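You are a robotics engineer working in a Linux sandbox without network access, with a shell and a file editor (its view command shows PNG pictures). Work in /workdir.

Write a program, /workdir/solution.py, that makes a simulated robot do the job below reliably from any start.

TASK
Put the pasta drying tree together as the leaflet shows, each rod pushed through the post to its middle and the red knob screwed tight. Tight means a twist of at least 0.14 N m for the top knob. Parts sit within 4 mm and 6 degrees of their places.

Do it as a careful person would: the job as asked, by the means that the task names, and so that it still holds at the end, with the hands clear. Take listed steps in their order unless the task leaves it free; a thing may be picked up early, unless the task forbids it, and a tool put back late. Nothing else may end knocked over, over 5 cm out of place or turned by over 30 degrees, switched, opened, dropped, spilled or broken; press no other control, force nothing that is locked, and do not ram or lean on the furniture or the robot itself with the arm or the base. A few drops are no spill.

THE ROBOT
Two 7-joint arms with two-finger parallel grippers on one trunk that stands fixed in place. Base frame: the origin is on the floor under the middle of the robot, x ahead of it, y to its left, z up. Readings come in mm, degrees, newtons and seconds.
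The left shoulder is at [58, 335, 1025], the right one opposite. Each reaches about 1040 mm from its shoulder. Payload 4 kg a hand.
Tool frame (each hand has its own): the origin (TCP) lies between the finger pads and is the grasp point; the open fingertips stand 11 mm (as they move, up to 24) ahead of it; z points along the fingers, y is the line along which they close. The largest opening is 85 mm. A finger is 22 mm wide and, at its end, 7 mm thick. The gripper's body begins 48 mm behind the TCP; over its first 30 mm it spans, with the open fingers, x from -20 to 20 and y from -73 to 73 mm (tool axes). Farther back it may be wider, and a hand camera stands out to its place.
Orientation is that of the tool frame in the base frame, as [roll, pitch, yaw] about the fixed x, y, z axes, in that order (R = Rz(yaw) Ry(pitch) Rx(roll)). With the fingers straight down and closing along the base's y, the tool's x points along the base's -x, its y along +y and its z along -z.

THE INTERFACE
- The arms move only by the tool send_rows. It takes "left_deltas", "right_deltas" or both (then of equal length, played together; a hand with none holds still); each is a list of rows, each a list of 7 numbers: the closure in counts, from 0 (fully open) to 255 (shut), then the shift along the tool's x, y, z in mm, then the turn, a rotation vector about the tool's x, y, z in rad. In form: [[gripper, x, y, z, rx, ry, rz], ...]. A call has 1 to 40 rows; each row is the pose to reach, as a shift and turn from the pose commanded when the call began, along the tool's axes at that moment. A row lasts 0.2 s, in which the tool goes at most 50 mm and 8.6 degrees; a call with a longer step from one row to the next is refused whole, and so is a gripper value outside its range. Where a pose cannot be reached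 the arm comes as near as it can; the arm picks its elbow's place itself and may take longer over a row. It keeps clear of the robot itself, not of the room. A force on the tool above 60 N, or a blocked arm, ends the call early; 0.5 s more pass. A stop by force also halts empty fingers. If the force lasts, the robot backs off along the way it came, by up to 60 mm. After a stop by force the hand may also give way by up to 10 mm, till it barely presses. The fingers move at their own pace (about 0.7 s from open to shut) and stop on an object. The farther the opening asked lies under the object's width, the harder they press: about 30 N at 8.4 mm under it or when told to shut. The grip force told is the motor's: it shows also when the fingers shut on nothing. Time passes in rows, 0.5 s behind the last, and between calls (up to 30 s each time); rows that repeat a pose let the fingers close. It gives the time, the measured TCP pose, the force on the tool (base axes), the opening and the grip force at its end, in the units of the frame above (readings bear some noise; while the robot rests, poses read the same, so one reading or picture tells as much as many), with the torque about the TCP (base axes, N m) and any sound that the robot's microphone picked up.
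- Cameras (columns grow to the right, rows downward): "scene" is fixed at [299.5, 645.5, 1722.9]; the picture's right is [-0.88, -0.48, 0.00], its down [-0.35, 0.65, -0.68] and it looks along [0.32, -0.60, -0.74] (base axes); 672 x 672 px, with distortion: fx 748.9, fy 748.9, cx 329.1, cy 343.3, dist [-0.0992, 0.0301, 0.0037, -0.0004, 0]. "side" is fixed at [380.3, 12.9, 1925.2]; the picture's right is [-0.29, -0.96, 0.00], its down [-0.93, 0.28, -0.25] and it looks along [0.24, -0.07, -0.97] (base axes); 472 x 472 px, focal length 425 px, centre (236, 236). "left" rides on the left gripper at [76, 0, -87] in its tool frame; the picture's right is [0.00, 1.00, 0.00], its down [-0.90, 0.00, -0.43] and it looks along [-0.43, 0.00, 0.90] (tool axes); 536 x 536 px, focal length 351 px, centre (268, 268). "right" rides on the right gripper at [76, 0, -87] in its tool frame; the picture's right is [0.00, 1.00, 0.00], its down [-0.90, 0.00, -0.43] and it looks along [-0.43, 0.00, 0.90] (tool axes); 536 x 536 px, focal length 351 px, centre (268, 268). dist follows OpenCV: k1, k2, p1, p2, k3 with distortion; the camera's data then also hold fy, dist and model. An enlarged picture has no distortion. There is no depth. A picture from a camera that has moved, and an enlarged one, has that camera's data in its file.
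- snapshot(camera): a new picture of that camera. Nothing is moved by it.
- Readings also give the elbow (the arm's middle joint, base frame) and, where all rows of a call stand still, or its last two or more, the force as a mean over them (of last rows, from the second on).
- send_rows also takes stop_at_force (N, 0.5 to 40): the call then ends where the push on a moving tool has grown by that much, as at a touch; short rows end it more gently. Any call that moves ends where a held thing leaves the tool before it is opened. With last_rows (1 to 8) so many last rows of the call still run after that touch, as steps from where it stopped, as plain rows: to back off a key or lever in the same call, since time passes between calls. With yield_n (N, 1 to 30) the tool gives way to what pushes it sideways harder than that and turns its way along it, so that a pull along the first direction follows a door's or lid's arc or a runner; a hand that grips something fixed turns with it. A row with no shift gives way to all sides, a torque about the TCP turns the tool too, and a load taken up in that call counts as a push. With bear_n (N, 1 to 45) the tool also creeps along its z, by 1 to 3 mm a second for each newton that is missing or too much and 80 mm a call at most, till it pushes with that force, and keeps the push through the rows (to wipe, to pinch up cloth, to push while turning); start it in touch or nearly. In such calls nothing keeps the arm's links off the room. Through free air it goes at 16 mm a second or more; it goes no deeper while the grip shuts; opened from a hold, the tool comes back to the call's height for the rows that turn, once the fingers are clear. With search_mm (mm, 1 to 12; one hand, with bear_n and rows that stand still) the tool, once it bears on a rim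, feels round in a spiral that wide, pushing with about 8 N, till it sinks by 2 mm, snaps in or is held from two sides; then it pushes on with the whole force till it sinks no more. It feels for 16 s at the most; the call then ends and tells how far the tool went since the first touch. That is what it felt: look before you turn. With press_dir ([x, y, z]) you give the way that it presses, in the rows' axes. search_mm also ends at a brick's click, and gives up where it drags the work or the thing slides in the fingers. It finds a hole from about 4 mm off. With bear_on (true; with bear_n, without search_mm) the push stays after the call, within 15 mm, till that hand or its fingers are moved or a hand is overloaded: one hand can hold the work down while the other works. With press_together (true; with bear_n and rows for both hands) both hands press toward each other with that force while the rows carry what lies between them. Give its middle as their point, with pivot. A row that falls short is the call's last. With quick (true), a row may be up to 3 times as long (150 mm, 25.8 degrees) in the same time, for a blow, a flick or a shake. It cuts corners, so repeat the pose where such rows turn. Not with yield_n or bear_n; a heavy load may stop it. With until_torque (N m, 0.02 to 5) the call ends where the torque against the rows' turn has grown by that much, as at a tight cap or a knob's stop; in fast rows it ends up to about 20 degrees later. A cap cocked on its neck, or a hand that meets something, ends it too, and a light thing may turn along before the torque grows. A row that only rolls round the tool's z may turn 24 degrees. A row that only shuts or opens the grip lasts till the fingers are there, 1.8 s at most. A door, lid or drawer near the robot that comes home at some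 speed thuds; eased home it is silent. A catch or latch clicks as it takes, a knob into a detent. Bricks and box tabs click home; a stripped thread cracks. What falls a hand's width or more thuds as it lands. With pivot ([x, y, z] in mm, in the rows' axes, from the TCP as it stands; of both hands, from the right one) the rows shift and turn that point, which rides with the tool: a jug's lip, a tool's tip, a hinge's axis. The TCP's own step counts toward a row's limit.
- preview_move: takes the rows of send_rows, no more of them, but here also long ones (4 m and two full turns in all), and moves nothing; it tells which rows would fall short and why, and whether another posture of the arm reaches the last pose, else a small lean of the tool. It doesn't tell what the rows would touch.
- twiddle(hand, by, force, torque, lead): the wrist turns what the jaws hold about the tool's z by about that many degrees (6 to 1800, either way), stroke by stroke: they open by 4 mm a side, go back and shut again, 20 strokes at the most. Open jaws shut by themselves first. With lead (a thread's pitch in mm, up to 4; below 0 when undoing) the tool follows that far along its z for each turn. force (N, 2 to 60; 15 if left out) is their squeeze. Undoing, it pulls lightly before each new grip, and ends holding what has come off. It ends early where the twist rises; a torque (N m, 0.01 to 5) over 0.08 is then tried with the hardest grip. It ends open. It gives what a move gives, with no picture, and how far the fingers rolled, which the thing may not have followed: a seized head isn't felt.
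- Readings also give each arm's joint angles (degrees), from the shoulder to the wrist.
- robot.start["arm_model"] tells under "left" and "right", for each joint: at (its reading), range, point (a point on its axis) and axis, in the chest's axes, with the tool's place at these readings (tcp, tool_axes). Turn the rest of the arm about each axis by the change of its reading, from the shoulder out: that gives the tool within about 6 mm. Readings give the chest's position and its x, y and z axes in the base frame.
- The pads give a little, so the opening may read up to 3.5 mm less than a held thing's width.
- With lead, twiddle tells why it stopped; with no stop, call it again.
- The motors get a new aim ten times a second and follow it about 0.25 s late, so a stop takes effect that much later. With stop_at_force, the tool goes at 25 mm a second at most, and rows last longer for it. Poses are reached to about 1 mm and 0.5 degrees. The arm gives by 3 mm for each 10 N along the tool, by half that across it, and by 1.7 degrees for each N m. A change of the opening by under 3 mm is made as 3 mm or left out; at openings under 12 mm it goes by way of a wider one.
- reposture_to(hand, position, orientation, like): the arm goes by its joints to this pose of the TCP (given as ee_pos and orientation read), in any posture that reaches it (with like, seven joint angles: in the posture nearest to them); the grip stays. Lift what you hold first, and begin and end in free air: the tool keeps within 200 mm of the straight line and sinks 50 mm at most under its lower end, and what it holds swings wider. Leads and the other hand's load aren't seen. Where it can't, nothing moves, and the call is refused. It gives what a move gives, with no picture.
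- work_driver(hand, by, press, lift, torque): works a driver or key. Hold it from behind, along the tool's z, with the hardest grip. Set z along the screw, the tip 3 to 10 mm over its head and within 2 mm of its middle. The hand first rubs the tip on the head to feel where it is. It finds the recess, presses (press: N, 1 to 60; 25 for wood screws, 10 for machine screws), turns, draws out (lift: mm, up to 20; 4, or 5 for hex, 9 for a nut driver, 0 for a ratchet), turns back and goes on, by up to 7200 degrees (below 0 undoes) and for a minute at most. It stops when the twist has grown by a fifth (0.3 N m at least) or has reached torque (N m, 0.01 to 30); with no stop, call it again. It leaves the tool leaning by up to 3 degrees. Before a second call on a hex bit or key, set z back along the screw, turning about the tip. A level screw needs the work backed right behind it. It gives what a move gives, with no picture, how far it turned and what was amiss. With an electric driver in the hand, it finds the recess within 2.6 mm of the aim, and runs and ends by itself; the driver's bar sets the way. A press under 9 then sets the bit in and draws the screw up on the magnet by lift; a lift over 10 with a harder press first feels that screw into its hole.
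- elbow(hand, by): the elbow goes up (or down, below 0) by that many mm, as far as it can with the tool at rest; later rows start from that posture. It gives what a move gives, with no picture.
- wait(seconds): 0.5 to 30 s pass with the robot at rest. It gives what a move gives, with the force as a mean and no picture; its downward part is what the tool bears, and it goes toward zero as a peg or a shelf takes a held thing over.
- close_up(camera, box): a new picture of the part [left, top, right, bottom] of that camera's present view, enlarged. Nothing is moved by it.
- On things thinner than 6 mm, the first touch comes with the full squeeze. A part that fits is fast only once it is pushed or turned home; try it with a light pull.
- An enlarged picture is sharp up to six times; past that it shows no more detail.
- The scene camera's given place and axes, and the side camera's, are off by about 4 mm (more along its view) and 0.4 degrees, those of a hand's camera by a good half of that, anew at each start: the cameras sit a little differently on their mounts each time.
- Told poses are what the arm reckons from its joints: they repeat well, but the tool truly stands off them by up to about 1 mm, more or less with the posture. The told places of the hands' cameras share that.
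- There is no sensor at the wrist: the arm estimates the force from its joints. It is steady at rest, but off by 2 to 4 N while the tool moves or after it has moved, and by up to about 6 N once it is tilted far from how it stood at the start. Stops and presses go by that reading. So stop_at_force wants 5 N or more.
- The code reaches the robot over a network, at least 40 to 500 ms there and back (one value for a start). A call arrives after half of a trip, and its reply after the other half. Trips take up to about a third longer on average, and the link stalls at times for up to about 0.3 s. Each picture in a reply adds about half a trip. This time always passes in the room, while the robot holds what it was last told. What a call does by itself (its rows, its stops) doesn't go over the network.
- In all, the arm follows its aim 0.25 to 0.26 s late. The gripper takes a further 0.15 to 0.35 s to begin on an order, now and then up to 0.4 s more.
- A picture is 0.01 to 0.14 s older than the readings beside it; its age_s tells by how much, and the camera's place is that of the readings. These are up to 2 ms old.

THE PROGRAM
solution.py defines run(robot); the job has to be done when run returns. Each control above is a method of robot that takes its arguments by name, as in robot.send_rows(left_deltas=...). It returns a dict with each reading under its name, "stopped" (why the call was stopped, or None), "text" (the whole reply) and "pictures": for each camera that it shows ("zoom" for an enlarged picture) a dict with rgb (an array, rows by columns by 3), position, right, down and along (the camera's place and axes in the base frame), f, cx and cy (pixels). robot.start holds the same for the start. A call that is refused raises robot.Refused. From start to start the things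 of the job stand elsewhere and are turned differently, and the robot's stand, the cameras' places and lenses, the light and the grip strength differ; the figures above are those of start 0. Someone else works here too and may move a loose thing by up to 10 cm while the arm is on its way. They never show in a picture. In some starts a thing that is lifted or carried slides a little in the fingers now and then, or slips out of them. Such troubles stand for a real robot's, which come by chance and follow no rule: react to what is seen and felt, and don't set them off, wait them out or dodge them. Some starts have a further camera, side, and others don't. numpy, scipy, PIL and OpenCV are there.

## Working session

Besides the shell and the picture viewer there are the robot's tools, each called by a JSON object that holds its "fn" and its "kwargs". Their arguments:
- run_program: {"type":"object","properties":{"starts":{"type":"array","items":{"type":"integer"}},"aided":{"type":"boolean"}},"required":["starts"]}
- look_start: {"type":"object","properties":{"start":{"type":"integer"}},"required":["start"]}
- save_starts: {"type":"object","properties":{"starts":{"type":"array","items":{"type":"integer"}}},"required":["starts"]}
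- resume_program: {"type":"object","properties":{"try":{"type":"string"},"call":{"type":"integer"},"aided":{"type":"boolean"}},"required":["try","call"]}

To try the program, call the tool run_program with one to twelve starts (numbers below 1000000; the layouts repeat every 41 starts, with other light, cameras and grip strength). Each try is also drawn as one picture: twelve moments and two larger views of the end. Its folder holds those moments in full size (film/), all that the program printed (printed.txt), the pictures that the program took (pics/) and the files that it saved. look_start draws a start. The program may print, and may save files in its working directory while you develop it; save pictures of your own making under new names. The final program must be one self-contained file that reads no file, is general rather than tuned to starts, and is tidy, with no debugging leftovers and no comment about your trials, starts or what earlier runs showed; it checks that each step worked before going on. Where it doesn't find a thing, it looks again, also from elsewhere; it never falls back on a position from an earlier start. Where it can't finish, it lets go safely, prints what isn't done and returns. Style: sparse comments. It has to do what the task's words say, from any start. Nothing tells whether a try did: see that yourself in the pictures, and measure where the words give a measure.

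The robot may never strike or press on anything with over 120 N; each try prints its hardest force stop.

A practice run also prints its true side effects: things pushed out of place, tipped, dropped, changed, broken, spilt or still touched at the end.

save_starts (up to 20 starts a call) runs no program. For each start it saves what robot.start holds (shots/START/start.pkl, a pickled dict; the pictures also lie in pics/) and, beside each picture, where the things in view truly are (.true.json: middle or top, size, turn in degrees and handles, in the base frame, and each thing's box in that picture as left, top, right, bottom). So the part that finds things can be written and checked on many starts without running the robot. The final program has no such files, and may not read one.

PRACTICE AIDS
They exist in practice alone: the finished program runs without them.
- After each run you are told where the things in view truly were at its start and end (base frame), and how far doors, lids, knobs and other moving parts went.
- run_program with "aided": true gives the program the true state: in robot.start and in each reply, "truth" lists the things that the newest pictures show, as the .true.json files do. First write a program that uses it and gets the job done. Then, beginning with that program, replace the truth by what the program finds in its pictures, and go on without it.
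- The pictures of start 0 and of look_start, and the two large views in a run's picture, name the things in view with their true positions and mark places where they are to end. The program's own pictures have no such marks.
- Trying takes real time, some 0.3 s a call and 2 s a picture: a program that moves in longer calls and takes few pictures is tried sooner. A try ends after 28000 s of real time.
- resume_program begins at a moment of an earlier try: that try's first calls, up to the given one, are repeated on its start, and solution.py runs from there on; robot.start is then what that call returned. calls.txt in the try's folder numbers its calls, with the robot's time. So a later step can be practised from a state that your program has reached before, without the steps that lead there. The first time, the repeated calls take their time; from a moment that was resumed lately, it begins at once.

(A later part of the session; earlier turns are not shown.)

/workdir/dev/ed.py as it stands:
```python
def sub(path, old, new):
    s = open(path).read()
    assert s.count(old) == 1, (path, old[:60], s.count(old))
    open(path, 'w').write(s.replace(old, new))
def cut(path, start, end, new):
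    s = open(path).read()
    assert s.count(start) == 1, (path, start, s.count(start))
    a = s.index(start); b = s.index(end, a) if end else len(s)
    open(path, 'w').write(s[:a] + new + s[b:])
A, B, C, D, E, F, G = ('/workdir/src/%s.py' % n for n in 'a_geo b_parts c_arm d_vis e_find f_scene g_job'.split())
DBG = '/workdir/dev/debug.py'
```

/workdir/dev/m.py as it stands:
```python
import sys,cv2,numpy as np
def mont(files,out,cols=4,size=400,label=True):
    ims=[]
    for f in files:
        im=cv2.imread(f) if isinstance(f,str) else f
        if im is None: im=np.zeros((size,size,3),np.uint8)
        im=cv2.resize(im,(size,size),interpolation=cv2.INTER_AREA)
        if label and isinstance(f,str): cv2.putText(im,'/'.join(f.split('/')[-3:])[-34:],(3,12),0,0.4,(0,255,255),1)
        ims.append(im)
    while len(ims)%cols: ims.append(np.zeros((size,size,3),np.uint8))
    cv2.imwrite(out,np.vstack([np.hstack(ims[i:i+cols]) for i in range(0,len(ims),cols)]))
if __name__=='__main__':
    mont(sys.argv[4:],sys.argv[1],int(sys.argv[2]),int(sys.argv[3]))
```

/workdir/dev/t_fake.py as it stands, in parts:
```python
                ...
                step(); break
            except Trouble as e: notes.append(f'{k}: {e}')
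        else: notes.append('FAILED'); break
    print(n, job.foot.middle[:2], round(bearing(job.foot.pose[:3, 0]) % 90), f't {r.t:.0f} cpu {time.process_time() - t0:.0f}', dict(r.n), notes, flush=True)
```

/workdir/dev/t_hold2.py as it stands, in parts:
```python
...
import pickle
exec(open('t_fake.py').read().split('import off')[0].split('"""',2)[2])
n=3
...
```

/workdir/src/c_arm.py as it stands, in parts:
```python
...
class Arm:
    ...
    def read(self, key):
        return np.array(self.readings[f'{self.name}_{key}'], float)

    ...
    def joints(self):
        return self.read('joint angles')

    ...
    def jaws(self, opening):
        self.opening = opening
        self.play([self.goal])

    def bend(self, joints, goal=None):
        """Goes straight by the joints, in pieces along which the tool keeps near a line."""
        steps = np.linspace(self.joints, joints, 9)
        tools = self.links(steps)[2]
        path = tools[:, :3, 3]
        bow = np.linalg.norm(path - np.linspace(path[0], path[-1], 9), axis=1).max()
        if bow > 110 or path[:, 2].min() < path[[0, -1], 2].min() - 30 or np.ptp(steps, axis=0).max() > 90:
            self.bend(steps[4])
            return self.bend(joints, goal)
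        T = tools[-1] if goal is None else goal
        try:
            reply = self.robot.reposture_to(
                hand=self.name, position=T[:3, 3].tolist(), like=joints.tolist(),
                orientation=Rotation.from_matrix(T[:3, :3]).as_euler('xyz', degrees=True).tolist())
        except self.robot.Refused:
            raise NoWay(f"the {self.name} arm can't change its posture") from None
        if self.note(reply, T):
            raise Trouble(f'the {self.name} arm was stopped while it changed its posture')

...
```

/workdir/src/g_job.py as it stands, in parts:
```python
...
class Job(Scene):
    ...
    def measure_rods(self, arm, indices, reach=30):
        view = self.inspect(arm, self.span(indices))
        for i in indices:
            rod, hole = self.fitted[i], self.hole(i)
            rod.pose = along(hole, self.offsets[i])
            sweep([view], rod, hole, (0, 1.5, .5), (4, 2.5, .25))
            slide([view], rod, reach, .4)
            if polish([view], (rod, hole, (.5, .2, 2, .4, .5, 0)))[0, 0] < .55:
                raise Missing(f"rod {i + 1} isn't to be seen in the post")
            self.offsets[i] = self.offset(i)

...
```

```bash
cd /workdir; cat dev/fake12.txt | cut -c1-220; n=$(grep -n "^place_knob" runs/026_start11/log.txt | head -1 | cut -d: -f1); tail -n +$n runs/026_start11/log.txt | cut -c1-230 | grep -v "^  [0-9]* repo" | tail -75
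```

```text
0 [676. -66.] 80 t 677 cpu 19 {'bend': 109, 'preview': 67, 'nomove': 4, 'rows': 155, 'short': 0} []
1 [735. -43.] 30 t 633 cpu 11 {'bend': 90, 'preview': 66, 'nomove': 1, 'rows': 158, 'short': 0} []
2 [731. -10.] 81 t 613 cpu 11 {'bend': 93, 'preview': 64, 'nomove': 2, 'rows': 158, 'short': 0} []
3 [711.  64.] 23 t 656 cpu 12 {'bend': 101, 'preview': 62, 'nomove': 2, 'rows': 155, 'short': 0} []
4 [ 787. -152.] 88 t 733 cpu 23 {'bend': 117, 'preview': 76, 'nomove': 7, 'rows': 159, 'short': 0} []
5 [689. -41.] 70 t 640 cpu 13 {'bend': 101, 'preview': 64, 'nomove': 2, 'rows': 156, 'short': 0} []
   short left ['stand_post:281', 'bring:273', 'travel:161', 'move:62', 'move:156', 'glide:106', 'go:162'] [ -34.  111. -103.  118.  163.   51.  -57.] [686.  83. 940.] [ 0.8  -0.59 -0.15]
6 [693. -59.] 51 t 638 cpu 10 {'bend': 99, 'preview': 65, 'nomove': 1, 'rows': 160, 'short': 1} []
7 [719.  58.] 69 t 742 cpu 15 {'bend': 122, 'preview': 74, 'nomove': 3, 'rows': 168, 'short': 0} []
8 [664. -14.] 15 t 669 cpu 15 {'bend': 114, 'preview': 71, 'nomove': 1, 'rows': 157, 'short': 0} []
9 [698. -95.] 75 t 660 cpu 13 {'bend': 106, 'preview': 66, 'nomove': 2, 'rows': 160, 'short': 0} []
10 [714.  -6.] 14 t 647 cpu 12 {'bend': 100, 'preview': 62, 'nomove': 2, 'rows': 153, 'short': 0} []
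11 [ 652. -100.] 18 t 581 cpu 16 {'bend': 104, 'preview': 63, 'nomove': 8, 'rows': 97, 'short': 0} ['11: the right hand finds no way', '11: the right hand finds no way', '11: the right hand finds no way', 'FAILED']
   short left ['stand_post:281', 'bring:273', 'travel:161', 'move:62', 'move:156', 'glide:106', 'go:162'] [ -10.   67.  -61.  108.  164.   54. -123.] [714.  -3. 922.] [ 0.84 -0.45 -0.31]
12 [735. -51.] 57 t 634 cpu 12 {'bend': 96, 'preview': 67, 'nomove': 2, 'rows': 158, 'short': 1} []
13 [688.  61.] 26 t 675 cpu 11 {'bend': 107, 'preview': 64, 'nomove': 1, 'rows': 157, 'short': 0} []
14 [667.  67.] 24 t 702 cpu 13 {'bend': 113, 'preview': 70, 'nomove': 3, 'rows': 159, 'short': 0} []
15 [654. -17.] 34 t 756 cpu 12 {'bend': 126, 'preview': 74, 'nomove': 1, 'rows': 166, 'short': 0} []
16 [700.  48.] 82 t 646 cpu 11 {'bend': 95, 'preview': 63, 'nomove': 2, 'rows': 154, 'short': 0} []
17 [ 729. -111.] 59 t 663 cpu 9 {'bend': 107, 'preview': 70, 'nomove': 1, 'rows': 160, 'short': 0} []
18 [686.  57.] 54 t 643 cpu 10 {'bend': 106, 'preview': 63, 'nomove': 2, 'rows': 150, 'short': 0} []
19 [ 650. -146.] 44 t 656 cpu 10 {'bend': 103, 'preview': 73, 'nomove': 1, 'rows': 158, 'short': 0} []
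0 [676. -66.] 7 t 661 cpu 12 {'bend': 112, 'preview': 70, 'nomove': 2, 'rows': 154, 'short': 0} []
1 [735. -43.] 40 t 624 cpu 8 {'bend': 94, 'preview': 63, 'nomove': 1, 'rows': 157, 'short': 0} []
2 [731. -10.] 77 t 599 cpu 8 {'bend': 85, 'preview': 64, 'nomove': 2, 'rows': 157, 'short': 0} []
3 [711.  64.] 2 t 714 cpu 12 {'bend': 115, 'preview': 67, 'nomove': 4, 'rows': 155, 'short': 0} []
4 [ 787. -152.] 55 t 604 cpu 8 {'bend': 87, 'preview': 69, 'nomove': 2, 'rows': 157, 'short': 0} []
5 [689. -41.] 21 t 710 cpu 10 {'bend': 116, 'preview': 69, 'nomove': 2, 'rows': 158, 'short': 0} []
6 [693. -59.] 89 t 719 cpu 14 {'bend': 118, 'preview': 68, 'nomove': 5, 'rows': 154, 'short': 0} []
7 [719.  58.] 25 t 745 cpu 12 {'bend': 124, 'preview': 71, 'nomove': 2, 'rows': 166, 'short': 0} []
8 [664. -14.] 38 t 650 cpu 10 {'bend': 107, 'preview': 64, 'nomove': 1, 'rows': 154, 'short': 0} []
9 [698. -95.] 56 t 669 cpu 10 {'bend': 104, 'preview': 69, 'nomove': 1, 'rows': 159, 'short': 0} []
10 [714.  -6.] 25 t 656 cpu 12 {'bend': 105, 'preview': 63, 'nomove': 2, 'rows': 155, 'short': 0} []
11 [ 652. -100.] 81 t 794 cpu 16 {'bend': 137, 'preview': 76, 'nomove': 3, 'rows': 164, 'short': 0} []
12 [735. -51.] 40 t 623 cpu 10 {'bend': 95, 'preview': 66, 'nomove': 2, 'rows': 157, 'short': 0} []
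13 [688.  61.] 78 t 686 cpu 13 {'bend': 111, 'preview': 71, 'nomove': 2, 'rows': 156, 'short': 0} []
14 [667.  67.] 60 t 658 cpu 10 {'bend': 104, 'preview': 70, 'nomove': 2, 'rows': 158, 'short': 0} []
15 [654. -17.] 57 t 736 cpu 16 {'bend': 118, 'preview': 71, 'nomove': 1, 'rows': 168, 'short': 0} []
16 [700.  48.] 10 t 673 cpu 13 {'bend': 102, 'preview': 70, 'nomove': 3, 'rows': 158, 'short': 0} []
17 [ 729. -111.] 55 t 674 cpu 10 {'bend': 109, 'preview': 73, 'nomove': 1, 'rows': 158, 'short': 0} []
18 [686.  57.] 33 t 657 cpu 11 {'bend': 100, 'preview': 64, 'nomove': 2, 'rows': 155, 'short': 0} []
19 [ 650. -146.] 22 t 698 cpu 10 {'bend': 115, 'preview': 66, 'nomove': 1, 'rows': 158, 'short': 0} []
  382 send r [645.3, -98.1, 1035.6] F [3.2, -0.6, 0.0] M [0.28, 0.39, 0.2] 35.2 [ 20  32 -25  78  50  62 -80]  
  386 send r [645.2, -98.1, 1034.8] F [1.9, 0.0, -0.7] M [0.18, 0.31, 0.12] 34.7 [ 19  33 -28  78  52  63 -81]  
  390 send r [645.3, -98.0, 1034.5] F [2.3, -0.8, 0.8] M [0.23, 0.34, 0.21] 35.5 [ 20  33 -25  78  50  62 -80]  
knob_gap call 392 t=728.3 cpu 0.1 [[98]] 4.8167717940963115 [([652.0, -100.0, 1021.0], 71.0), ([652.0, -100.0, 877.0], -112.0)]
  395 send r [645.4, -98.6, 1033.9] F [3.3, 0.2, -0.5] M [0.11, 0.29, 0.05] 35.2 [ 18  33 -28  78  51  62 -81]  
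  399 send r [645.1, -103.7, 1033.6] F [1.5, -1.3, -0.3] M [0.17, 0.29, 0.18] 34.7 [-12  31 -50  90  41  39 -28] stopped in row 9 (right hand): the torque grew by the amount asked; the commanded pose is now the measured one 
knob_gap call 401 t=749.1 cpu 0.1 [[100]] 4.192847090490373 [([652.0, -100.0, 1020.0], -85.0), ([652.0, -100.0, 877.0], -111.0)]
  404 send r [646.1, -98.7, 1033.8] F [3.1, 2.2, 1.0] M [-0.01, 0.36, -0.17] 34.4 [ 20  33 -25  78  50  62 -80]  
  408 send r [645.9, -98.8, 1033.2] F [2.5, 0.0, -1.3] M [0.21, 0.26, 0.13] 35.5 [ 20  33 -26  78  50  62 -80]  
knob_gap call 410 t=769.1 cpu 0.1 [[100]] 3.5516551746510427 [([652.0, -100.0, 1019.0], 75.0), ([652.0, -100.0, 877.0], -111.0)]
  413 send r [646.1, -99.0, 1033.6] F [2.9, -1.6, 1.4] M [0.04, 0.57, 0.16] 35.5 [ 20  33 -24  78  50  62 -80]  
  417 send r [647.2, -105.6, 1033.1] F [3.4, -1.7, -1.0] M [0.25, 0.44, 0.43] 34.4 [-22  38 -62  87  38  41  -8] stopped in row 7 (right hand): the torque grew by the amount asked; the commanded pose is now the measured one 
knob_gap call 419 t=788.8 cpu 0.1 [[95]] 3.028429977753792 [([652.0, -100.0, 1019.0], -67.0), ([652.0, -100.0, 877.0], -111.0)]
  422 send r [645.8, -99.1, 1032.5] F [4.1, 0.4, -0.2] M [0.23, 0.43, 0.05] 35.5 [ 20  33 -25  78  50  62 -80]  
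  426 send r [645.4, -98.5, 1031.8] F [4.3, -1.6, 2.4] M [0.11, 0.86, 0.13] 35.2 [ 19  33 -26  78  51  62 -81]  
knob_gap call 428 t=809.1 cpu 0.1 [[100]] 2.222797300626055 [([652.0, -100.0, 1018.0], 94.0), ([652.0, -100.0, 877.0], -112.0)]
  431 send r [645.2, -98.5, 1031.1] F [1.1, 0.3, -0.3] M [0.09, 0.16, 0.24] 34.4 [ 20  33 -25  78  50  62 -81]  
  435 send r [645.2, -98.3, 1030.7] F [1.9, 0.2, 0.9] M [0.27, 0.3, 0.17] 35.5 [ 19  33 -27  78  51  62 -81]  
  439 send r [645.2, -98.4, 1030.6] F [2.0, 0.9, 1.2] M [0.01, 0.44, 0.1] 35.5 [ 20  33 -25  78  51  62 -81]  
  443 send r [645.1, -98.8, 1030.5] F [3.2, 0.4, 0.4] M [0.42, 0.69, 0.08] 34.4 [ 19  33 -27  78  51  62 -81]  
knob_gap call 445 t=852.1 cpu 0.1 [[87]] 0.8448031087076054 [([652.0, -100.0, 1017.0], 55.0), ([652.0, -100.0, 877.0], -112.0)]
  448 send r [645.2, -99.0, 1029.9] F [4.8, 0.2, -1.0] M [0.22, 0.39, 0.0] 35.5 [ 18  33 -28  78  52  62 -81]  
knob_gap call 450 t=863.7 cpu 0.1 [[83]] 0.5197743629246129 [([652.0, -100.0, 1017.0], -45.0), ([652.0, -100.0, 877.0], -111.0)]
foot_turned call 454 t=870.9 cpu 0.0 False [[0]] 159.1 Mz 0.33 [69.0]
foot_turned call 456 t=872.2 cpu 0.0 False [[0]] 159.1 Mz 0.29 [69.0]
foot_turned call 458 t=873.5 cpu 0.0 False [[0]] 159.1 Mz 0.08 [69.0]
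foot_turned call 460 t=875.2 cpu 0.0 False [[0]] 159.1 Mz 0.26 [69.0]
foot_turned call 462 t=876.5 cpu 0.0 False [[0]] 159.1 Mz 0.0 [69.0]
foot_turned call 464 t=877.9 cpu 0.0 False [[0]] 159.1 Mz 0.25 [69.0]
foot_turned call 466 t=879.2 cpu 0.0 False [[0]] 159.1 Mz 0.21 [69.0]
foot_turned call 468 t=881.3 cpu 0.0 False [[0]] 159.1 Mz 0.24 [69.0]
foot_turned call 470 t=882.6 cpu 0.0 False [[0]] 159.1 Mz 0.22 [69.0]
knob_gap call 472 t=884.0 cpu 0.1 [[87]] 0.33294748476720787 [([652.0, -100.0, 1016.0], -145.0), ([652.0, -100.0, 877.0], -112.0)]
foot_turned call 476 t=891.2 cpu 0.0 False [[0]] 158.8 Mz 0.17 [69.0]
foot_turned call 478 t=892.5 cpu 0.0 False [[0]] 158.8 Mz 0.29 [69.0]
foot_turned call 480 t=893.9 cpu 0.0 False [[0]] 158.8 Mz 0.39 [69.0]
foot_turned call 482 t=895.2 cpu 0.0 False [[0]] 158.8 Mz 1.27 [69.0]
foot_turned call 484 t=897.6 cpu 0.0 False [[0]] 158.8 Mz 0.75 [69.0]
foot_turned call 486 t=899.0 cpu 0.0 False [[0]] 158.8 Mz 0.57 [69.0]
foot_turned call 488 t=900.3 cpu 0.0 False [[0]] 158.8 Mz 0.87 [65.0]
foot_turned call 490 t=901.7 cpu 0.0 False [[3]] 158.8 Mz 0.84 [56.0]
foot_turned call 492 t=903.1 cpu 0.0 False [[0]] 158.8 Mz 0.55 [55.0]
!! knob_gap call 494 t=905.2: the post isn't where it should be
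!! screw_knob call 494 t=905.2: the post isn't where it should be
let_go call 495 t=907.4 cpu 0.0 
watch call 499 t=917.5 cpu 0.1 left wanted 0 got 1/72 q [-20  15 -66  93  41  61 -57]
watch call 504 t=922.7 cpu 0.1 left wanted -50 got -50/57 q [ -75   65 -111  105   48   56   15]
watch call 508 t=929.8 cpu 0.1 right wanted 0 got 1/72 q [ -99    6 -101  102    9   47   -5]
watch call 511 t=935.0 cpu 0.1 right wanted 50 got 50/57 q [-87  49 -74  81   1  67  76]
identify call 512 t=935.0 cpu 1.0 False foot [646.9 -95.7 769.7] 156 post [ 652.2 -101.9  870.7] standing True loose 0 odd [] fitted 8 knob (array([ 652. , -101.1, 1017.9]), 1, array([-1. , -0.1, -0.1]))
watch call 514 t=937.9 cpu 0.1 left wanted -70 got -70/50 q [-56  72 -96 103  45  43  34]
watch call 518 t=945.4 cpu 0.1 left wanted -20 got -20/60 q [ 47   6  -3 121  59  24 -78]
watch call 521 t=948.0 cpu 0.1 right wanted 70 got 70/50 q [-71  61 -73  85   3  61  84]
watch call 525 t=955.0 cpu 0.1 right wanted 20 got 20/60 q [-114   13 -127  134   15   10   -3]
identify call 526 t=955.0 cpu 5.3 True foot [ 653.2 -102.3  770. ] 145 post [ 653.2 -102.3  871. ] standing True loose 0 odd [] fitted 8 knob (array([ 652. , -101.1, 1017.9]), 1, array([-1. , -0.1, -0.1]))
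widest_stroke call 526 t=955.0 cpu 0.0 ('right', Hold(height=24.0, pitch=55, sink=12.0, rise=0.0), np.int64(80), np.int64(-20))
watch call 529 t=967.3 cpu 0.1 left wanted -70 got -70/14 q [ -8  48  -2 112  78 -84 -19]
knob_gap call 530 t=967.3 cpu 0.1 [[99]] -0.48204137093819616 [([653.0, -101.0, 1016.0], 163.0), ([653.0, -101.0, 877.0], -126.0)]
  535 send r [652.6, -109.0, 1029.4] F [1.2, -0.3, 0.7] M [0.04, 0.15, 0.04] 52.5 [-17  46 -48  65   1  64  64]  
foot_turned call 548 t=994.4 cpu 0.0 False [[99]] 144.5 Mz 0.72 [55.0]
foot_turned call 550 t=995.7 cpu 0.0 False [[99]] 144.5 Mz 0.71 [55.0]
foot_turned call 552 t=997.1 cpu 0.0 False [[99]] 144.5 Mz 1.01 [55.0]
foot_turned call 554 t=998.4 cpu 0.0 False [[99]] 144.5 Mz 0.64 [55.0]
foot_turned call 556 t=999.8 cpu 0.0 False [[100]] 144.5 Mz 1.01 [55.0]
foot_turned call 558 t=1001.1 cpu 0.0 False [[100]] 144.5 Mz 0.92 [55.0]
foot_turned call 560 t=1002.6 cpu 0.0 False [[100]] 144.5 Mz 0.5 [55.0]
foot_turned call 562 t=1004.7 cpu 0.0 False [[99]] 144.5 Mz 0.91 [55.0]
foot_turned call 564 t=1006.1 cpu 0.0 False [[100]] 144.5 Mz 0.83 [54.0]
knob_gap call 566 t=1007.6 cpu 0.1 [[77]] -0.15731030916601982 [([653.0, -101.0, 1016.0], 162.0), ([653.0, -101.0, 877.0], -127.0)]
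screw_knob call 567 t=1009.9 cpu 0.8 
watch call 569 t=1011.6 cpu 0.1 left wanted -36 got -66/20 q [-13  53   3 121  81 -86  -6]
measure_rods call 570 t=1011.6 cpu 0.1 [[93]] [ 1.3  0.5 -0.7 -1.4 -0.4  0.3 -0.1 -0.3] [array([ 0.5, -1.3,  0.1]), array([ 0.7, -1.8,  0.2]), array([ 0.4, -1.2,  0.5]), array([ 0.2, -1.5,  0.5])]
watch call 575 t=1023.4 cpu 0.1 right wanted 54 got 54/20 q [-45  50  -2 125  98 -84  -6]
measure_rods call 576 t=1023.4 cpu 0.1 [[98]] [ 1.3  0.9 -0.7  0.8 -0.4  0.8 -0.1 -0.4] [array([-0.4, -1.9,  1.1]), array([-1.4, -1.1,  1.2]), array([-0.3, -2. ,  1. ]), array([-0.3, -1.8,  0.8])]
check_rods call 576 t=1023.4 cpu 0.4 
```

```bash
cd /workdir && for s in 1 15 0 11; do echo == $s; grep -E '^!!|^  (glide|swing|reach)|REFUSED|preview|^lay_out|^shift_rod|^screw_knob' runs/026_start$s/log.txt | cut -c1-200; done
```

```text
== 1
  swing right False call 29 cpu 0.1
  glide right False call 29 cpu 0.4
  reach left False call 157 cpu 0.2
  reach right False call 277 cpu 0.2
  reach right False call 277 cpu 0.2
screw_knob call 480 t=894.0 cpu 2.5 
shift_rod call 496 t=916.5 cpu 0.3 3
== 15
  swing right False call 29 cpu 0.1
  glide right False call 29 cpu 0.4
lay_out call 115 t=258.4 cpu 17.0 
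  reach left False call 143 cpu 0.2
  glide left False call 152 cpu 0.8
  swing left False call 152 cpu 0.0
  glide left False call 152 cpu 0.7
  reach right False call 180 cpu 0.2
shift_rod call 252 t=526.8 cpu 0.3 3
shift_rod call 310 t=640.2 cpu 0.3 5
  glide right False call 323 cpu 0.6
  swing right False call 323 cpu 0.0
  glide right False call 323 cpu 0.6
shift_rod call 375 t=769.9 cpu 0.3 7
  swing right False call 378 cpu 0.0
  glide right False call 378 cpu 0.4
screw_knob call 581 t=1160.9 cpu 2.8 
shift_rod call 602 t=1203.4 cpu 0.3 1
!! measure_rods call 605 t=1205.6: rod 3 isn't to be seen in the post
!! check_rods call 605 t=1205.6: rod 3 isn't to be seen in the post
== 0
  swing right False call 29 cpu 0.1
  glide right False call 29 cpu 0.4
  glide right False call 199 cpu 0.7
  swing right False call 199 cpu 0.0
  glide right False call 199 cpu 0.7
  glide left False call 249 cpu 0.7
  swing left False call 249 cpu 0.0
  glide left False call 249 cpu 0.7
!! travel call 256 t=464.1: the rod slipped out of the left hand
!! thread_rod call 256 t=464.1: the rod slipped out of the left hand
!! measure_rods call 274 t=490.7: rod 7 isn't to be seen in the post
  reach right False call 319 cpu 0.2
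  reach right False call 319 cpu 0.2
  reach right False call 319 cpu 0.1
  reach right False call 319 cpu 0.2
  reach right False call 319 cpu 0.2
  reach right False call 319 cpu 0.2
  swing right False call 319 cpu 1.1
  preview 320 right hand would fall short: row 7, 8, 9, 10, 11, 12 (row 7: joint 7 at its end (1 is at the shoulder); short by 40.0 mm and 5.0 degrees; another posture of the arm reaches the last pose
  glide right False call 327 cpu 0.4
  reach right False call 327 cpu 0.2
  reach right False call 327 cpu 0.2
  reach right False call 327 cpu 0.2
  reach right False call 327 cpu 0.2
  reach right False call 327 cpu 0.2
  reach right False call 327 cpu 0.2
  swing right False call 327 cpu 1.3
  glide right False call 327 cpu 0.4
  glide right False call 329 cpu 0.4
screw_knob call 534 t=925.1 cpu 2.6 
  swing right False call 543 cpu 0.0
  glide right False call 543 cpu 0.3
shift_rod call 558 t=978.0 cpu 0.7 0
shift_rod call 569 t=996.6 cpu 0.3 4
shift_rod call 582 t=1018.0 cpu 0.6 7
== 11
  swing right False call 30 cpu 0.1
  glide right False call 30 cpu 0.4
  glide left False call 77 cpu 0.5
  swing left False call 77 cpu 0.0
  glide left False call 77 cpu 0.5
  reach right False call 153 cpu 0.2
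  glide right False call 313 cpu 0.8
  swing right False call 313 cpu 0.0
  glide right False call 313 cpu 0.8
!! knob_gap call 494 t=905.2: the post isn't where it should be
!! screw_knob call 494 t=905.2: the post isn't where it should be
screw_knob call 567 t=1009.9 cpu 0.8 
```

```bash
cd /workdir && grep -n "widest_stroke" -A6 runs/026_start11/log.txt | head -12 | cut -c1-220; ls runs/026_start11/pics | tail -50 | tr '\n' ' '; sed -n '450,458p' runs/026_start11/calls.txt | cut -c1-200; for s in 1 15 0; do echo == $s; grep -E '^foot_turned|^knob_gap|^widest' runs/026_start$s/log.txt | tail -24| cut -c1-150; done
```

```text
229:widest_stroke call 331 t=600.9 cpu 0.0 ('right', Hold(height=24.0, pitch=55, sink=12.0, rise=0.0), np.int64(80), np.int64(-20))
230-  332 repo l [714.3, 21.0, 1115.7] F [-3.5, 2.7, -1.9] M [0.02, 0.28, 0.53] 28.5 [ -3  84 -85  10  -6  96  84]  dq 14 dt 1.9 miss 4
231-  333 repo l [924.7, 78.4, 1215.2] F [-2.3, -0.3, -1.3] M [-0.04, -0.22, 0.25] 28.5 [-11  60 -65  41  17  24  34]  dq 72 dt 4.4 miss 3
232-  334 repo l [756.6, 126.0, 1484.1] F [-1.3, 1.0, 0.6] M [0.31, 0.31, 0.03] 28.5 [-22  37 -48  75  46 -48 -22]  dq 72 dt 4.5 miss 1
233-  335 repo l [581.9, 91.5, 1010.3] F [-2.1, -0.5, 0.3] M [0.26, 0.23, 0.35] 28.5 [ -9  49  -2 112  78 -85 -18]  dq 45 dt 2.8 miss 2
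234-watch call 336 t=614.5 cpu 0.3 left wanted -70 got -70/14 q [ -9  49  -2 112  78 -85 -18]
235-knob_gap call 337 t=614.5 cpu 0.1 [[96]] 7.562862955979803 [([652.0, -99.0, 1024.0], 178.0), ([652.0, -99.0, 877.0], -111.0)]
--
316:widest_stroke call 526 t=955.0 cpu 0.0 ('right', Hold(height=24.0, pitch=55, sink=12.0, rise=0.0), np.int64(80), np.int64(-20))
317-  527 repo l [692.8, 119.8, 1173.9] F [-0.4, 0.5, -0.2] M [0.06, 0.15, 0.12] 85.1 [ -3  29   3  95  80 -63 -46]  dq 88 dt 10.2 miss 1
318-  528 repo l [583.3, 89.4, 1010.6] F [-1.3, 1.2, -2.1] M [-0.03, 0.13, 0.21] 85.1 [ -8  48  -2 112  78 -84 -19]  dq 27 dt 2.1 miss 2
319-watch call 529 t=967.3 cpu 0.1 left wanted -70 got -70/14 q [ -8  48  -2 112  78 -84 -19]
538_zoom.json 538_zoom.png 540_zoom.json 540_zoom.png 542_zoom.json 542_zoom.png 544_zoom.json 544_zoom.png 550_left.json 550_left.png 555_left.json 555_left.png 559_right.json 559_right.png 563_right.json 563_right.png 566_left.json 566_left.png 570_left.json 570_left.png 573_right.json 573_right.png 577_right.json 577_right.png 581_zoom.json 581_zoom.png 600_zoom.json 600_zoom.png 602_zoom.json 602_zoom.png 604_zoom.json 604_zoom.png 606_zoom.json 606_zoom.png 608_zoom.json 608_zoom.png 610_zoom.json 610_zoom.png 612_zoom.json 612_zoom.png 614_zoom.json 614_zoom.png 616_zoom.json 616_zoom.png 618_zoom.json 618_zoom.png 622_zoom.json 622_zoom.png 628_zoom.json 628_zoom.png 450 863.8 s close_up
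451 867.8 s send_rows
452 869.7 s send_rows
453 870.9 s send_rows
454 871.0 s close_up
455 872.2 s send_rows
456 872.3 s close_up
457 873.5 s send_rows
458 873.8 s close_up
== 1
foot_turned call 429 t=845.3 cpu 0.0 False [[100]] 99.1 Mz 0.16 [-80.0]
foot_turned call 431 t=846.9 cpu 0.0 False [[100]] 99.1 Mz 0.03 [-80.0]
foot_turned call 433 t=848.4 cpu 0.0 False [[100]] 99.1 Mz 0.09 [-80.0]
knob_gap call 435 t=849.9 cpu 0.1 [[87]] 0.1949820870134679 [([735.0, -43.0, 1016.0], -172.0), ([735.0, -43.0, 877.0], -171.0)]
foot_turned call 439 t=856.9 cpu 0.0 False [[97]] 99.0 Mz -0.01 [-80.0]
foot_turned call 441 t=858.5 cpu 0.0 False [[100]] 99.0 Mz -0.12 [-80.0]
foot_turned call 443 t=860.0 cpu 0.0 False [[100]] 99.0 Mz -0.07 [-80.0]
foot_turned call 445 t=861.5 cpu 0.0 False [[100]] 99.0 Mz 0.02 [-80.0]
foot_turned call 447 t=863.1 cpu 0.0 False [[100]] 99.0 Mz 0.05 [-80.0]
foot_turned call 449 t=864.6 cpu 0.0 False [[100]] 99.0 Mz -0.06 [-80.0]
foot_turned call 451 t=866.1 cpu 0.0 False [[100]] 99.0 Mz -0.37 [-80.0]
foot_turned call 453 t=867.6 cpu 0.0 False [[100]] 99.0 Mz 0.06 [-80.0]
foot_turned call 455 t=869.2 cpu 0.0 False [[100]] 99.0 Mz 0.22 [-80.0]
knob_gap call 457 t=870.7 cpu 0.1 [[87]] -0.03993308530084474 [([735.0, -43.0, 1016.0], 88.0), ([735.0, -43.0, 877.0], -171.0)]
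foot_turned call 461 t=877.8 cpu 0.0 False [[95]] 99.0 Mz 0.49 [-80.0]
foot_turned call 463 t=879.3 cpu 0.0 False [[97]] 99.0 Mz 0.29 [-80.0]
foot_turned call 465 t=880.8 cpu 0.0 False [[100]] 99.0 Mz -0.08 [-80.0]
foot_turned call 467 t=882.4 cpu 0.0 False [[100]] 99.0 Mz 0.62 [-80.0]
foot_turned call 469 t=883.9 cpu 0.0 False [[100]] 99.0 Mz 0.28 [-80.0]
foot_turned call 471 t=885.4 cpu 0.0 False [[100]] 99.0 Mz 0.14 [-80.0]
foot_turned call 473 t=887.0 cpu 0.0 False [[100]] 99.0 Mz 0.56 [-80.0]
foot_turned call 475 t=888.5 cpu 0.0 False [[100]] 99.0 Mz 0.08 [-80.0]
foot_turned call 477 t=890.1 cpu 0.0 False [[100]] 99.0 Mz 0.7 [-80.0]
knob_gap call 479 t=891.6 cpu 0.1 [[83]] -0.1343925726204493 [([735.0, -43.0, 1016.0], 87.0), ([735.0, -43.0, 877.0], -171.0)]
== 15
foot_turned call 530 t=1103.4 cpu 0.0 False [[100]] 85.5 Mz -0.09 [-94.0]
foot_turned call 532 t=1105.2 cpu 0.0 False [[100]] 85.5 Mz -0.02 [-94.0]
foot_turned call 534 t=1107.0 cpu 0.0 False [[100]] 85.5 Mz 0.2 [-94.0]
knob_gap call 536 t=1108.8 cpu 0.1 [[87]] 0.3769521087768127 [([653.0, -17.0, 1017.0], -58.0), ([653.0, -17.0, 877.0], 175.0)]
foot_turned call 540 t=1116.5 cpu 0.0 False [[100]] 85.4 Mz 0.08 [-94.0]
foot_turned call 542 t=1118.3 cpu 0.0 False [[100]] 85.4 Mz 0.15 [-94.0]
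foot_turned call 544 t=1120.2 cpu 0.0 False [[100]] 85.4 Mz 0.21 [-94.0]
foot_turned call 546 t=1122.0 cpu 0.0 False [[100]] 85.4 Mz 0.3 [-94.0]
foot_turned call 548 t=1123.9 cpu 0.0 False [[100]] 85.4 Mz 0.22 [-94.0]
foot_turned call 550 t=1125.7 cpu 0.0 False [[100]] 85.4 Mz 0.22 [-94.0]
foot_turned call 552 t=1127.6 cpu 0.0 False [[100]] 85.4 Mz 0.27 [-94.0]
foot_turned call 554 t=1129.5 cpu 0.0 False [[100]] 85.4 Mz 0.17 [-94.0]
foot_turned call 556 t=1131.4 cpu 0.0 False [[100]] 85.4 Mz 0.29 [-94.0]
knob_gap call 558 t=1133.2 cpu 0.1 [[87]] -0.020893826581915423 [([653.0, -17.0, 1016.0], -157.0), ([653.0, -17.0, 877.0], 175.0)]
foot_turned call 562 t=1139.8 cpu 0.0 False [[100]] 85.5 Mz 0.27 [-94.0]
foot_turned call 564 t=1142.5 cpu 0.0 False [[100]] 85.5 Mz 0.56 [-94.0]
foot_turned call 566 t=1144.3 cpu 0.0 False [[100]] 85.5 Mz 0.66 [-94.0]
foot_turned call 568 t=1146.1 cpu 0.0 False [[100]] 85.5 Mz 0.59 [-94.0]
foot_turned call 570 t=1148.2 cpu 0.0 False [[100]] 85.5 Mz 0.34 [-94.0]
foot_turned call 572 t=1150.0 cpu 0.0 False [[100]] 85.5 Mz 1.02 [-94.0]
foot_turned call 574 t=1151.9 cpu 0.0 False [[100]] 85.5 Mz 0.73 [-95.0]
foot_turned call 576 t=1153.7 cpu 0.0 False [[100]] 85.5 Mz 0.25 [-95.0]
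foot_turned call 578 t=1156.3 cpu 0.0 False [[100]] 85.5 Mz 0.98 [-95.0]
knob_gap call 580 t=1158.2 cpu 0.1 [[80]] -0.17079850340812255 [([654.0, -17.0, 1016.0], -177.0), ([654.0, -17.0, 877.0], 174.0)]
== 0
foot_turned call 483 t=877.5 cpu 0.0 False [[0]] 88.6 Mz -0.14 [89.0]
foot_turned call 485 t=879.5 cpu 0.0 False [[0]] 88.6 Mz -0.17 [89.0]
foot_turned call 487 t=880.8 cpu 0.0 False [[0]] 88.6 Mz 0.0 [89.0]
knob_gap call 489 t=882.8 cpu 0.1 [[83]] 0.09262512978438321 [([676.0, -66.0, 1016.0], -133.0), ([676.0, -66.0, 877.0], 179.0)]
foot_turned call 493 t=888.8 cpu 0.0 False [[0]] 88.8 Mz -0.28 [89.0]
foot_turned call 495 t=890.0 cpu 0.0 False [[0]] 88.8 Mz -0.18 [89.0]
foot_turned call 497 t=891.3 cpu 0.0 False [[0]] 88.8 Mz -0.07 [89.0]
foot_turned call 499 t=892.6 cpu 0.0 False [[0]] 88.8 Mz -0.27 [89.0]
foot_turned call 501 t=894.6 cpu 0.0 False [[0]] 88.8 Mz 0.1 [89.0]
foot_turned call 503 t=895.9 cpu 0.0 False [[0]] 88.8 Mz 0.22 [89.0]
foot_turned call 505 t=897.2 cpu 0.0 False [[0]] 88.8 Mz 0.03 [89.0]
foot_turned call 507 t=898.5 cpu 0.0 False [[0]] 88.8 Mz 0.63 [89.0]
foot_turned call 509 t=899.7 cpu 0.0 False [[0]] 88.8 Mz 0.3 [89.0]
knob_gap call 511 t=901.8 cpu 0.1 [[80]] 0.09487359837048917 [([676.0, -66.0, 1016.0], 162.0), ([676.0, -66.0, 877.0], 178.0)]
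foot_turned call 515 t=908.1 cpu 0.0 False [[0]] 88.7 Mz 0.08 [89.0]
foot_turned call 517 t=909.4 cpu 0.0 False [[0]] 88.7 Mz 0.1 [89.0]
foot_turned call 519 t=911.4 cpu 0.0 False [[0]] 88.7 Mz 0.42 [89.0]
foot_turned call 521 t=912.8 cpu 0.0 False [[0]] 88.7 Mz 0.1 [89.0]
foot_turned call 523 t=914.1 cpu 0.0 False [[0]] 88.7 Mz 0.32 [89.0]
foot_turned call 525 t=915.5 cpu 0.0 False [[0]] 88.7 Mz 0.15 [89.0]
foot_turned call 527 t=917.6 cpu 0.0 False [[0]] 88.7 Mz -0.16 [89.0]
foot_turned call 529 t=919.7 cpu 0.0 False [[3]] 88.7 Mz 0.39 [89.0]
foot_turned call 531 t=921.7 cpu 0.0 False [[0]] 88.7 Mz 0.33 [89.0]
knob_gap call 533 t=923.0 cpu 0.1 [[83]] 0.12587981118216013 [([676.0, -66.0, 1016.0], 162.0), ([676.0, -66.0, 877.0], 178.0)]
```

```bash
cd /workdir && ls runs/026_start11/v*foot* runs/026_start0/v*foot* | head -20; a=$(ls runs/026_start11/v*foot* | head -1); b=$(ls runs/026_start11/v*foot* | tail -1); c=$(ls runs/026_start0/v*foot* | head -1); d=$(ls runs/026_start15/v*rods* | tail -3| tr '\n' ' '); python3 dev/m.py /tmp/a.png 3 500 $a $b $c $d; grep -n "^measure_rods\|!! measure" runs/026_start15/log.txt | tail -7 | cut -c1-260
```

```text
runs/026_start0/v076_foot.jpg
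runs/026_start11/v076_foot.jpg
runs/026_start11/v091_foot.jpg
242:measure_rods call 366 t=755.3 cpu 0.1 [[89]] [ -0.7  -2.1   0.5   1.6   0.    1.1  -0.1 -17.3] [array([ 0.2, -0.1,  1.1])]
248:measure_rods call 378 t=771.9 cpu 0.1 [[87]] [-0.7 -2.1  0.5  1.6  0.   1.1 -0.1 -0.9] [array([-0.4, -0.8,  1.5])]
341:measure_rods call 587 t=1176.0 cpu 0.1 [[67]] [ 0.1 -2.1 -0.3  1.6  0.8  1.1  1.2 -0.9] [array([ 0.3,  1.9, -0.7]), array([ 0.7,  1.9, -0.2]), array([-0.4,  2.1, -0.1]), array([-2.8,  2.3,  0.8])]
347:measure_rods call 593 t=1189.2 cpu 0.1 [[96]] [ 0.1 -7.4 -0.3 -0.2  0.8  1.6  1.2 -1.4] [array([-0.1,  1.1,  2.8]), array([0.4, 1.3, 2.5]), array([0.5, 2.2, 2.4]), array([0.3, 0.3, 2.2])]
352:!! measure_rods call 605 t=1205.6: rod 3 isn't to be seen in the post
369:measure_rods call 623 t=1240.3 cpu 0.1 [[63]] [-0.7  0.5 -1.1 -0.2 -1.2  1.6 -0.4 -1.4] [array([ 1.2,  2.4, -0.7]), array([ 1.6,  2.5, -0.5]), array([1.7, 2.6, 0.6]), array([-1. ,  2.7,  0.2])]
374:measure_rods call 628 t=1251.1 cpu 0.1 [[86]] [-0.7 -0.5 -1.1 -1.7 -1.2  0.9 -0.4 -1.9] [array([-0.4, -0.1,  2.3]), array([-0.6, -1.2,  2.2]), array([-0.5,  0.5,  2. ]), array([-0.7, -1.2,  1.9])]
```

View /tmp/a.png

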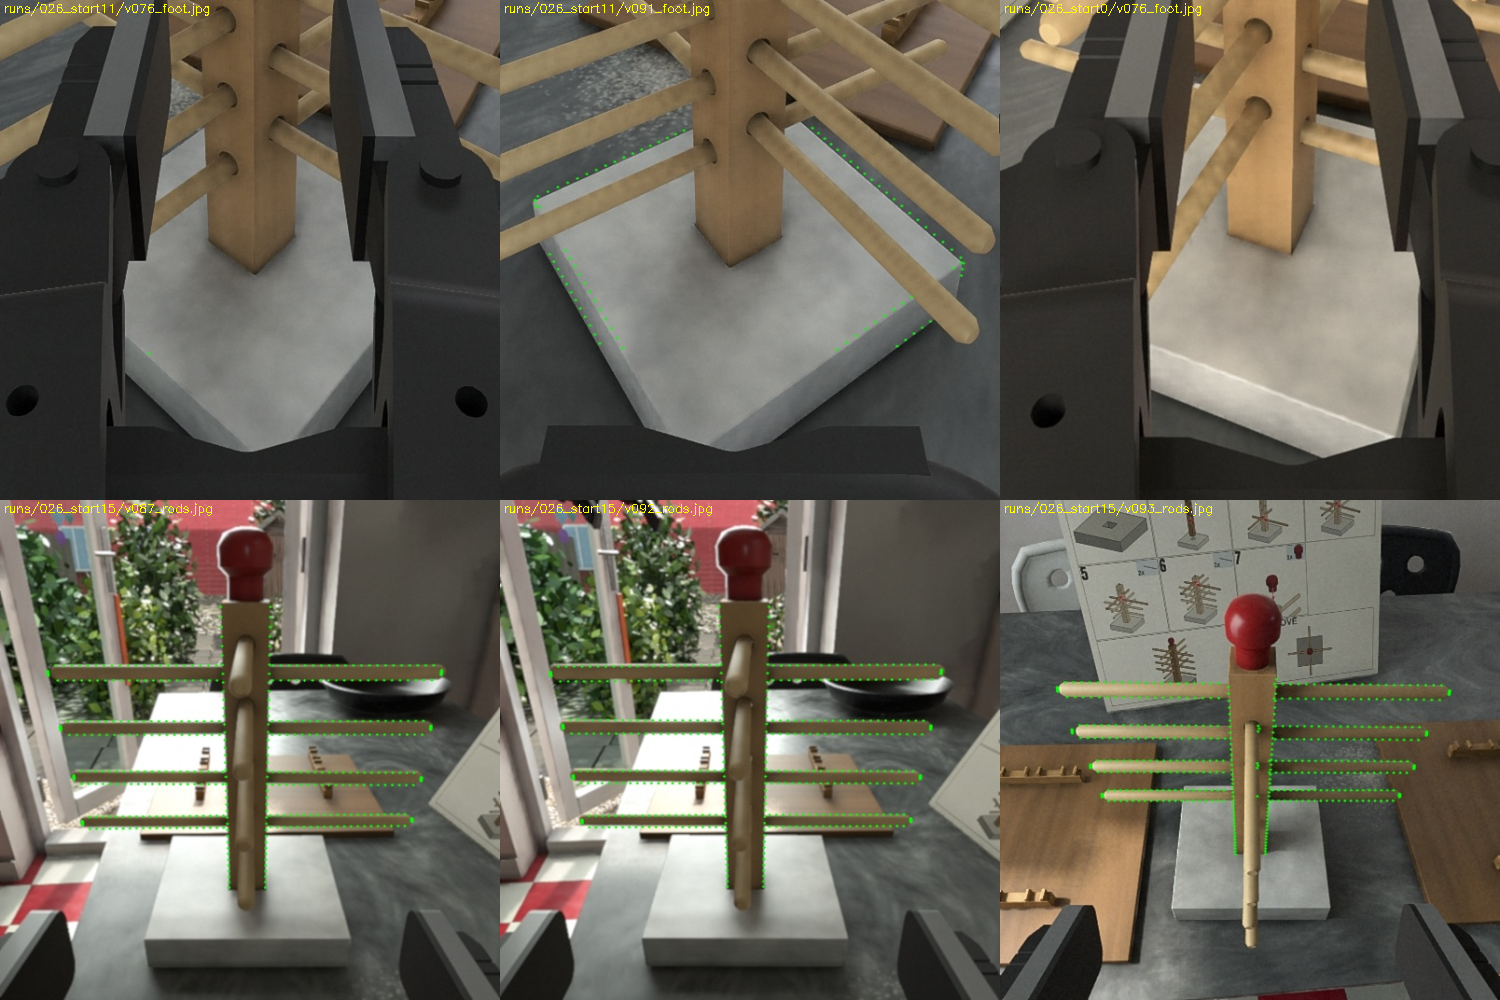

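```bash
cd /workdir/dev && python3 - <<'E'
from ed import *
sub(C,"""        steps = np.linspace(self.joints, joints, 9)
""","""        if not self.held and abs(self.gap - self.opening) > 5:
            self.jaws(self.opening)
        steps = np.linspace(self.joints, joints, 9)
""")
sub(G,"""(.5, .2, 2, .4, .5, 0)))[0, 0] < .55:""","""(.5, .2, 2, .4, .5, 0)))[0, 0] < .5:""")
E
grep -h "^measure_rods" ../runs/026_*/log.txt | grep -o '\[\[[0-9]*\]\]' | sort | uniq -c | tr '\n' ' '; echo; sed -n '/^thread_rod call 3[0-9][0-9]/,/^grasp/p' ../runs/026_start0/log.txt | tail -40 | cut -c1-200
cat > t_nw.py <<'E'
import sys
src=open('t_fake.py').read()
src=src.replace("            except Trouble as e: notes.append","""            except Trouble as e:
                import traceback; print([f.name+':'+str(f.lineno) for f in traceback.extract_tb(e.__traceback__)]); print(job.knob.pose, [(a.name,a.goal[:3,3],a.joints.round()) for a in job.arms]); print([(b[:3,3],b[:3,2]) for a in job.arms for b in a.barred])
                notes.append""")
exec(src)
E
python3 t_nw.py 1 11
```

```text
      3 [[100]]       1 [[61]]       1 [[63]]       1 [[65]]       1 [[67]]       2 [[69]]       1 [[74]]       2 [[80]]       1 [[82]]       3 [[83]]       1 [[85]]       1 [[86]]       1 [[87]]       1 [[88]]       3 [[89]]       2 [[90]]       4 [[91]]       2 [[92]]       3 [[93]]       2 [[94]]       2 [[95]]       5 [[96]]       3 [[97]]       2 [[98]]       1 [[99]] 
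thread_rod call 319 t=572.5 cpu 0.9 
plan_for call 319 t=572.5 cpu 0.0 right Hold(height=24.0, pitch=55, sink=12.0, rise=0.0) cost -64 at [ 787.8 -235.7  772. ] pick 75/55 place 75/55 roll 0
  reach right False call 319 cpu 0.2
  reach right False call 319 cpu 0.2
  reach right False call 319 cpu 0.1
  reach right False call 319 cpu 0.2
  reach right False call 319 cpu 0.2
  reach right False call 319 cpu 0.2
  swing right False call 319 cpu 1.1
  preview 320 right hand would fall short: row 7, 8, 9, 10, 11, 12 (row 7: joint 7 at its end (1 is at the shoulder); short by 40.0 mm and 5.0 degrees; another posture of the arm reaches the last pose
  325 send r [785.4, -242.8, 784.0] F [-1.8, -1.8, 3.4] M [-0.16, 0.0, -0.09] 51.9 [156 -80 122  44  24  63  74]  
grasp call 326 t=588.8 cpu 1.2 [[100]] [ 0.2 -0.3  0. ] gap 35.6
['<module>:77', 'fit_knob:514', 'place_knob:410', 'bring:270', 'grasp:246', 'travel:167']
[[   0.28   -0.29    0.91  750.71]
 [   0.09    0.96    0.28 -167.59]
 [  -0.96   -0.      0.29  751.15]
 [   0.      0.      0.      1.  ]] [('left', array([ 470.,  470., 1090.]), array([-38.,   1.,  -0., 108., -35.,  53.,  69.])), ('right', array([ 497.56, -266.46,  984.91]), array([-35.,  50.,   0., 122.,  98., -92.,  -7.]))]
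[(array([ 769.58, -161.79,  850.11]), array([ 0.03,  0.01, -1.  ]))]
['<module>:77', 'fit_knob:514', 'place_knob:410', 'bring:270', 'grasp:246', 'travel:167']
[[   0.28   -0.29    0.91  750.71]
 [   0.09    0.96    0.28 -167.59]
 [  -0.96   -0.      0.29  751.15]
 [   0.      0.      0.      1.  ]] [('left', array([ 470.,  470., 1090.]), array([-115.,   20., -100.,  108.,    1.,   45.,   35.])), ('right', array([ 520.13, -536.03, 1069.14]), array([-89.,  48., -77.,  83.,   1.,  66.,  75.]))]
[(array([ 769.58, -161.79,  850.11]), array([ 0.03,  0.01, -1.  ])), (array([ 769.58, -161.79,  850.11]), array([ 0.03,  0.01, -1.  ]))]
['<module>:77', 'fit_knob:514', 'place_knob:410', 'bring:270', 'grasp:246', 'travel:167']
[[   0.28   -0.29    0.91  750.71]
 [   0.09    0.96    0.28 -167.59]
 [  -0.96   -0.      0.29  751.15]
 [   0.      0.      0.      1.  ]] [('left', array([ 470.,  470., 1090.]), array([-115.,   20., -100.,  108.,    1.,   45.,   35.])), ('right', array([ 520.13, -536.03, 1069.14]), array([-89.,  48., -77.,  83.,   1.,  66.,  75.]))]
[(array([ 769.58, -161.79,  850.11]), array([ 0.03,  0.01, -1.  ])), (array([ 769.58, -161.79,  850.11]), array([ 0.03,  0.01, -1.  ])), (array([ 769.58, -161.79,  850.11]), array([ 0.03,  0.01, -1.  ]))]
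11 [ 652. -100.] 18 t 596 cpu 14 {'bend': 104, 'preview': 63, 'nomove': 8, 'rows': 113, 'short': 0} ['11: the right hand finds no way', '11: the right hand finds no way', '11: the right hand finds no way', 'FAILED']
```

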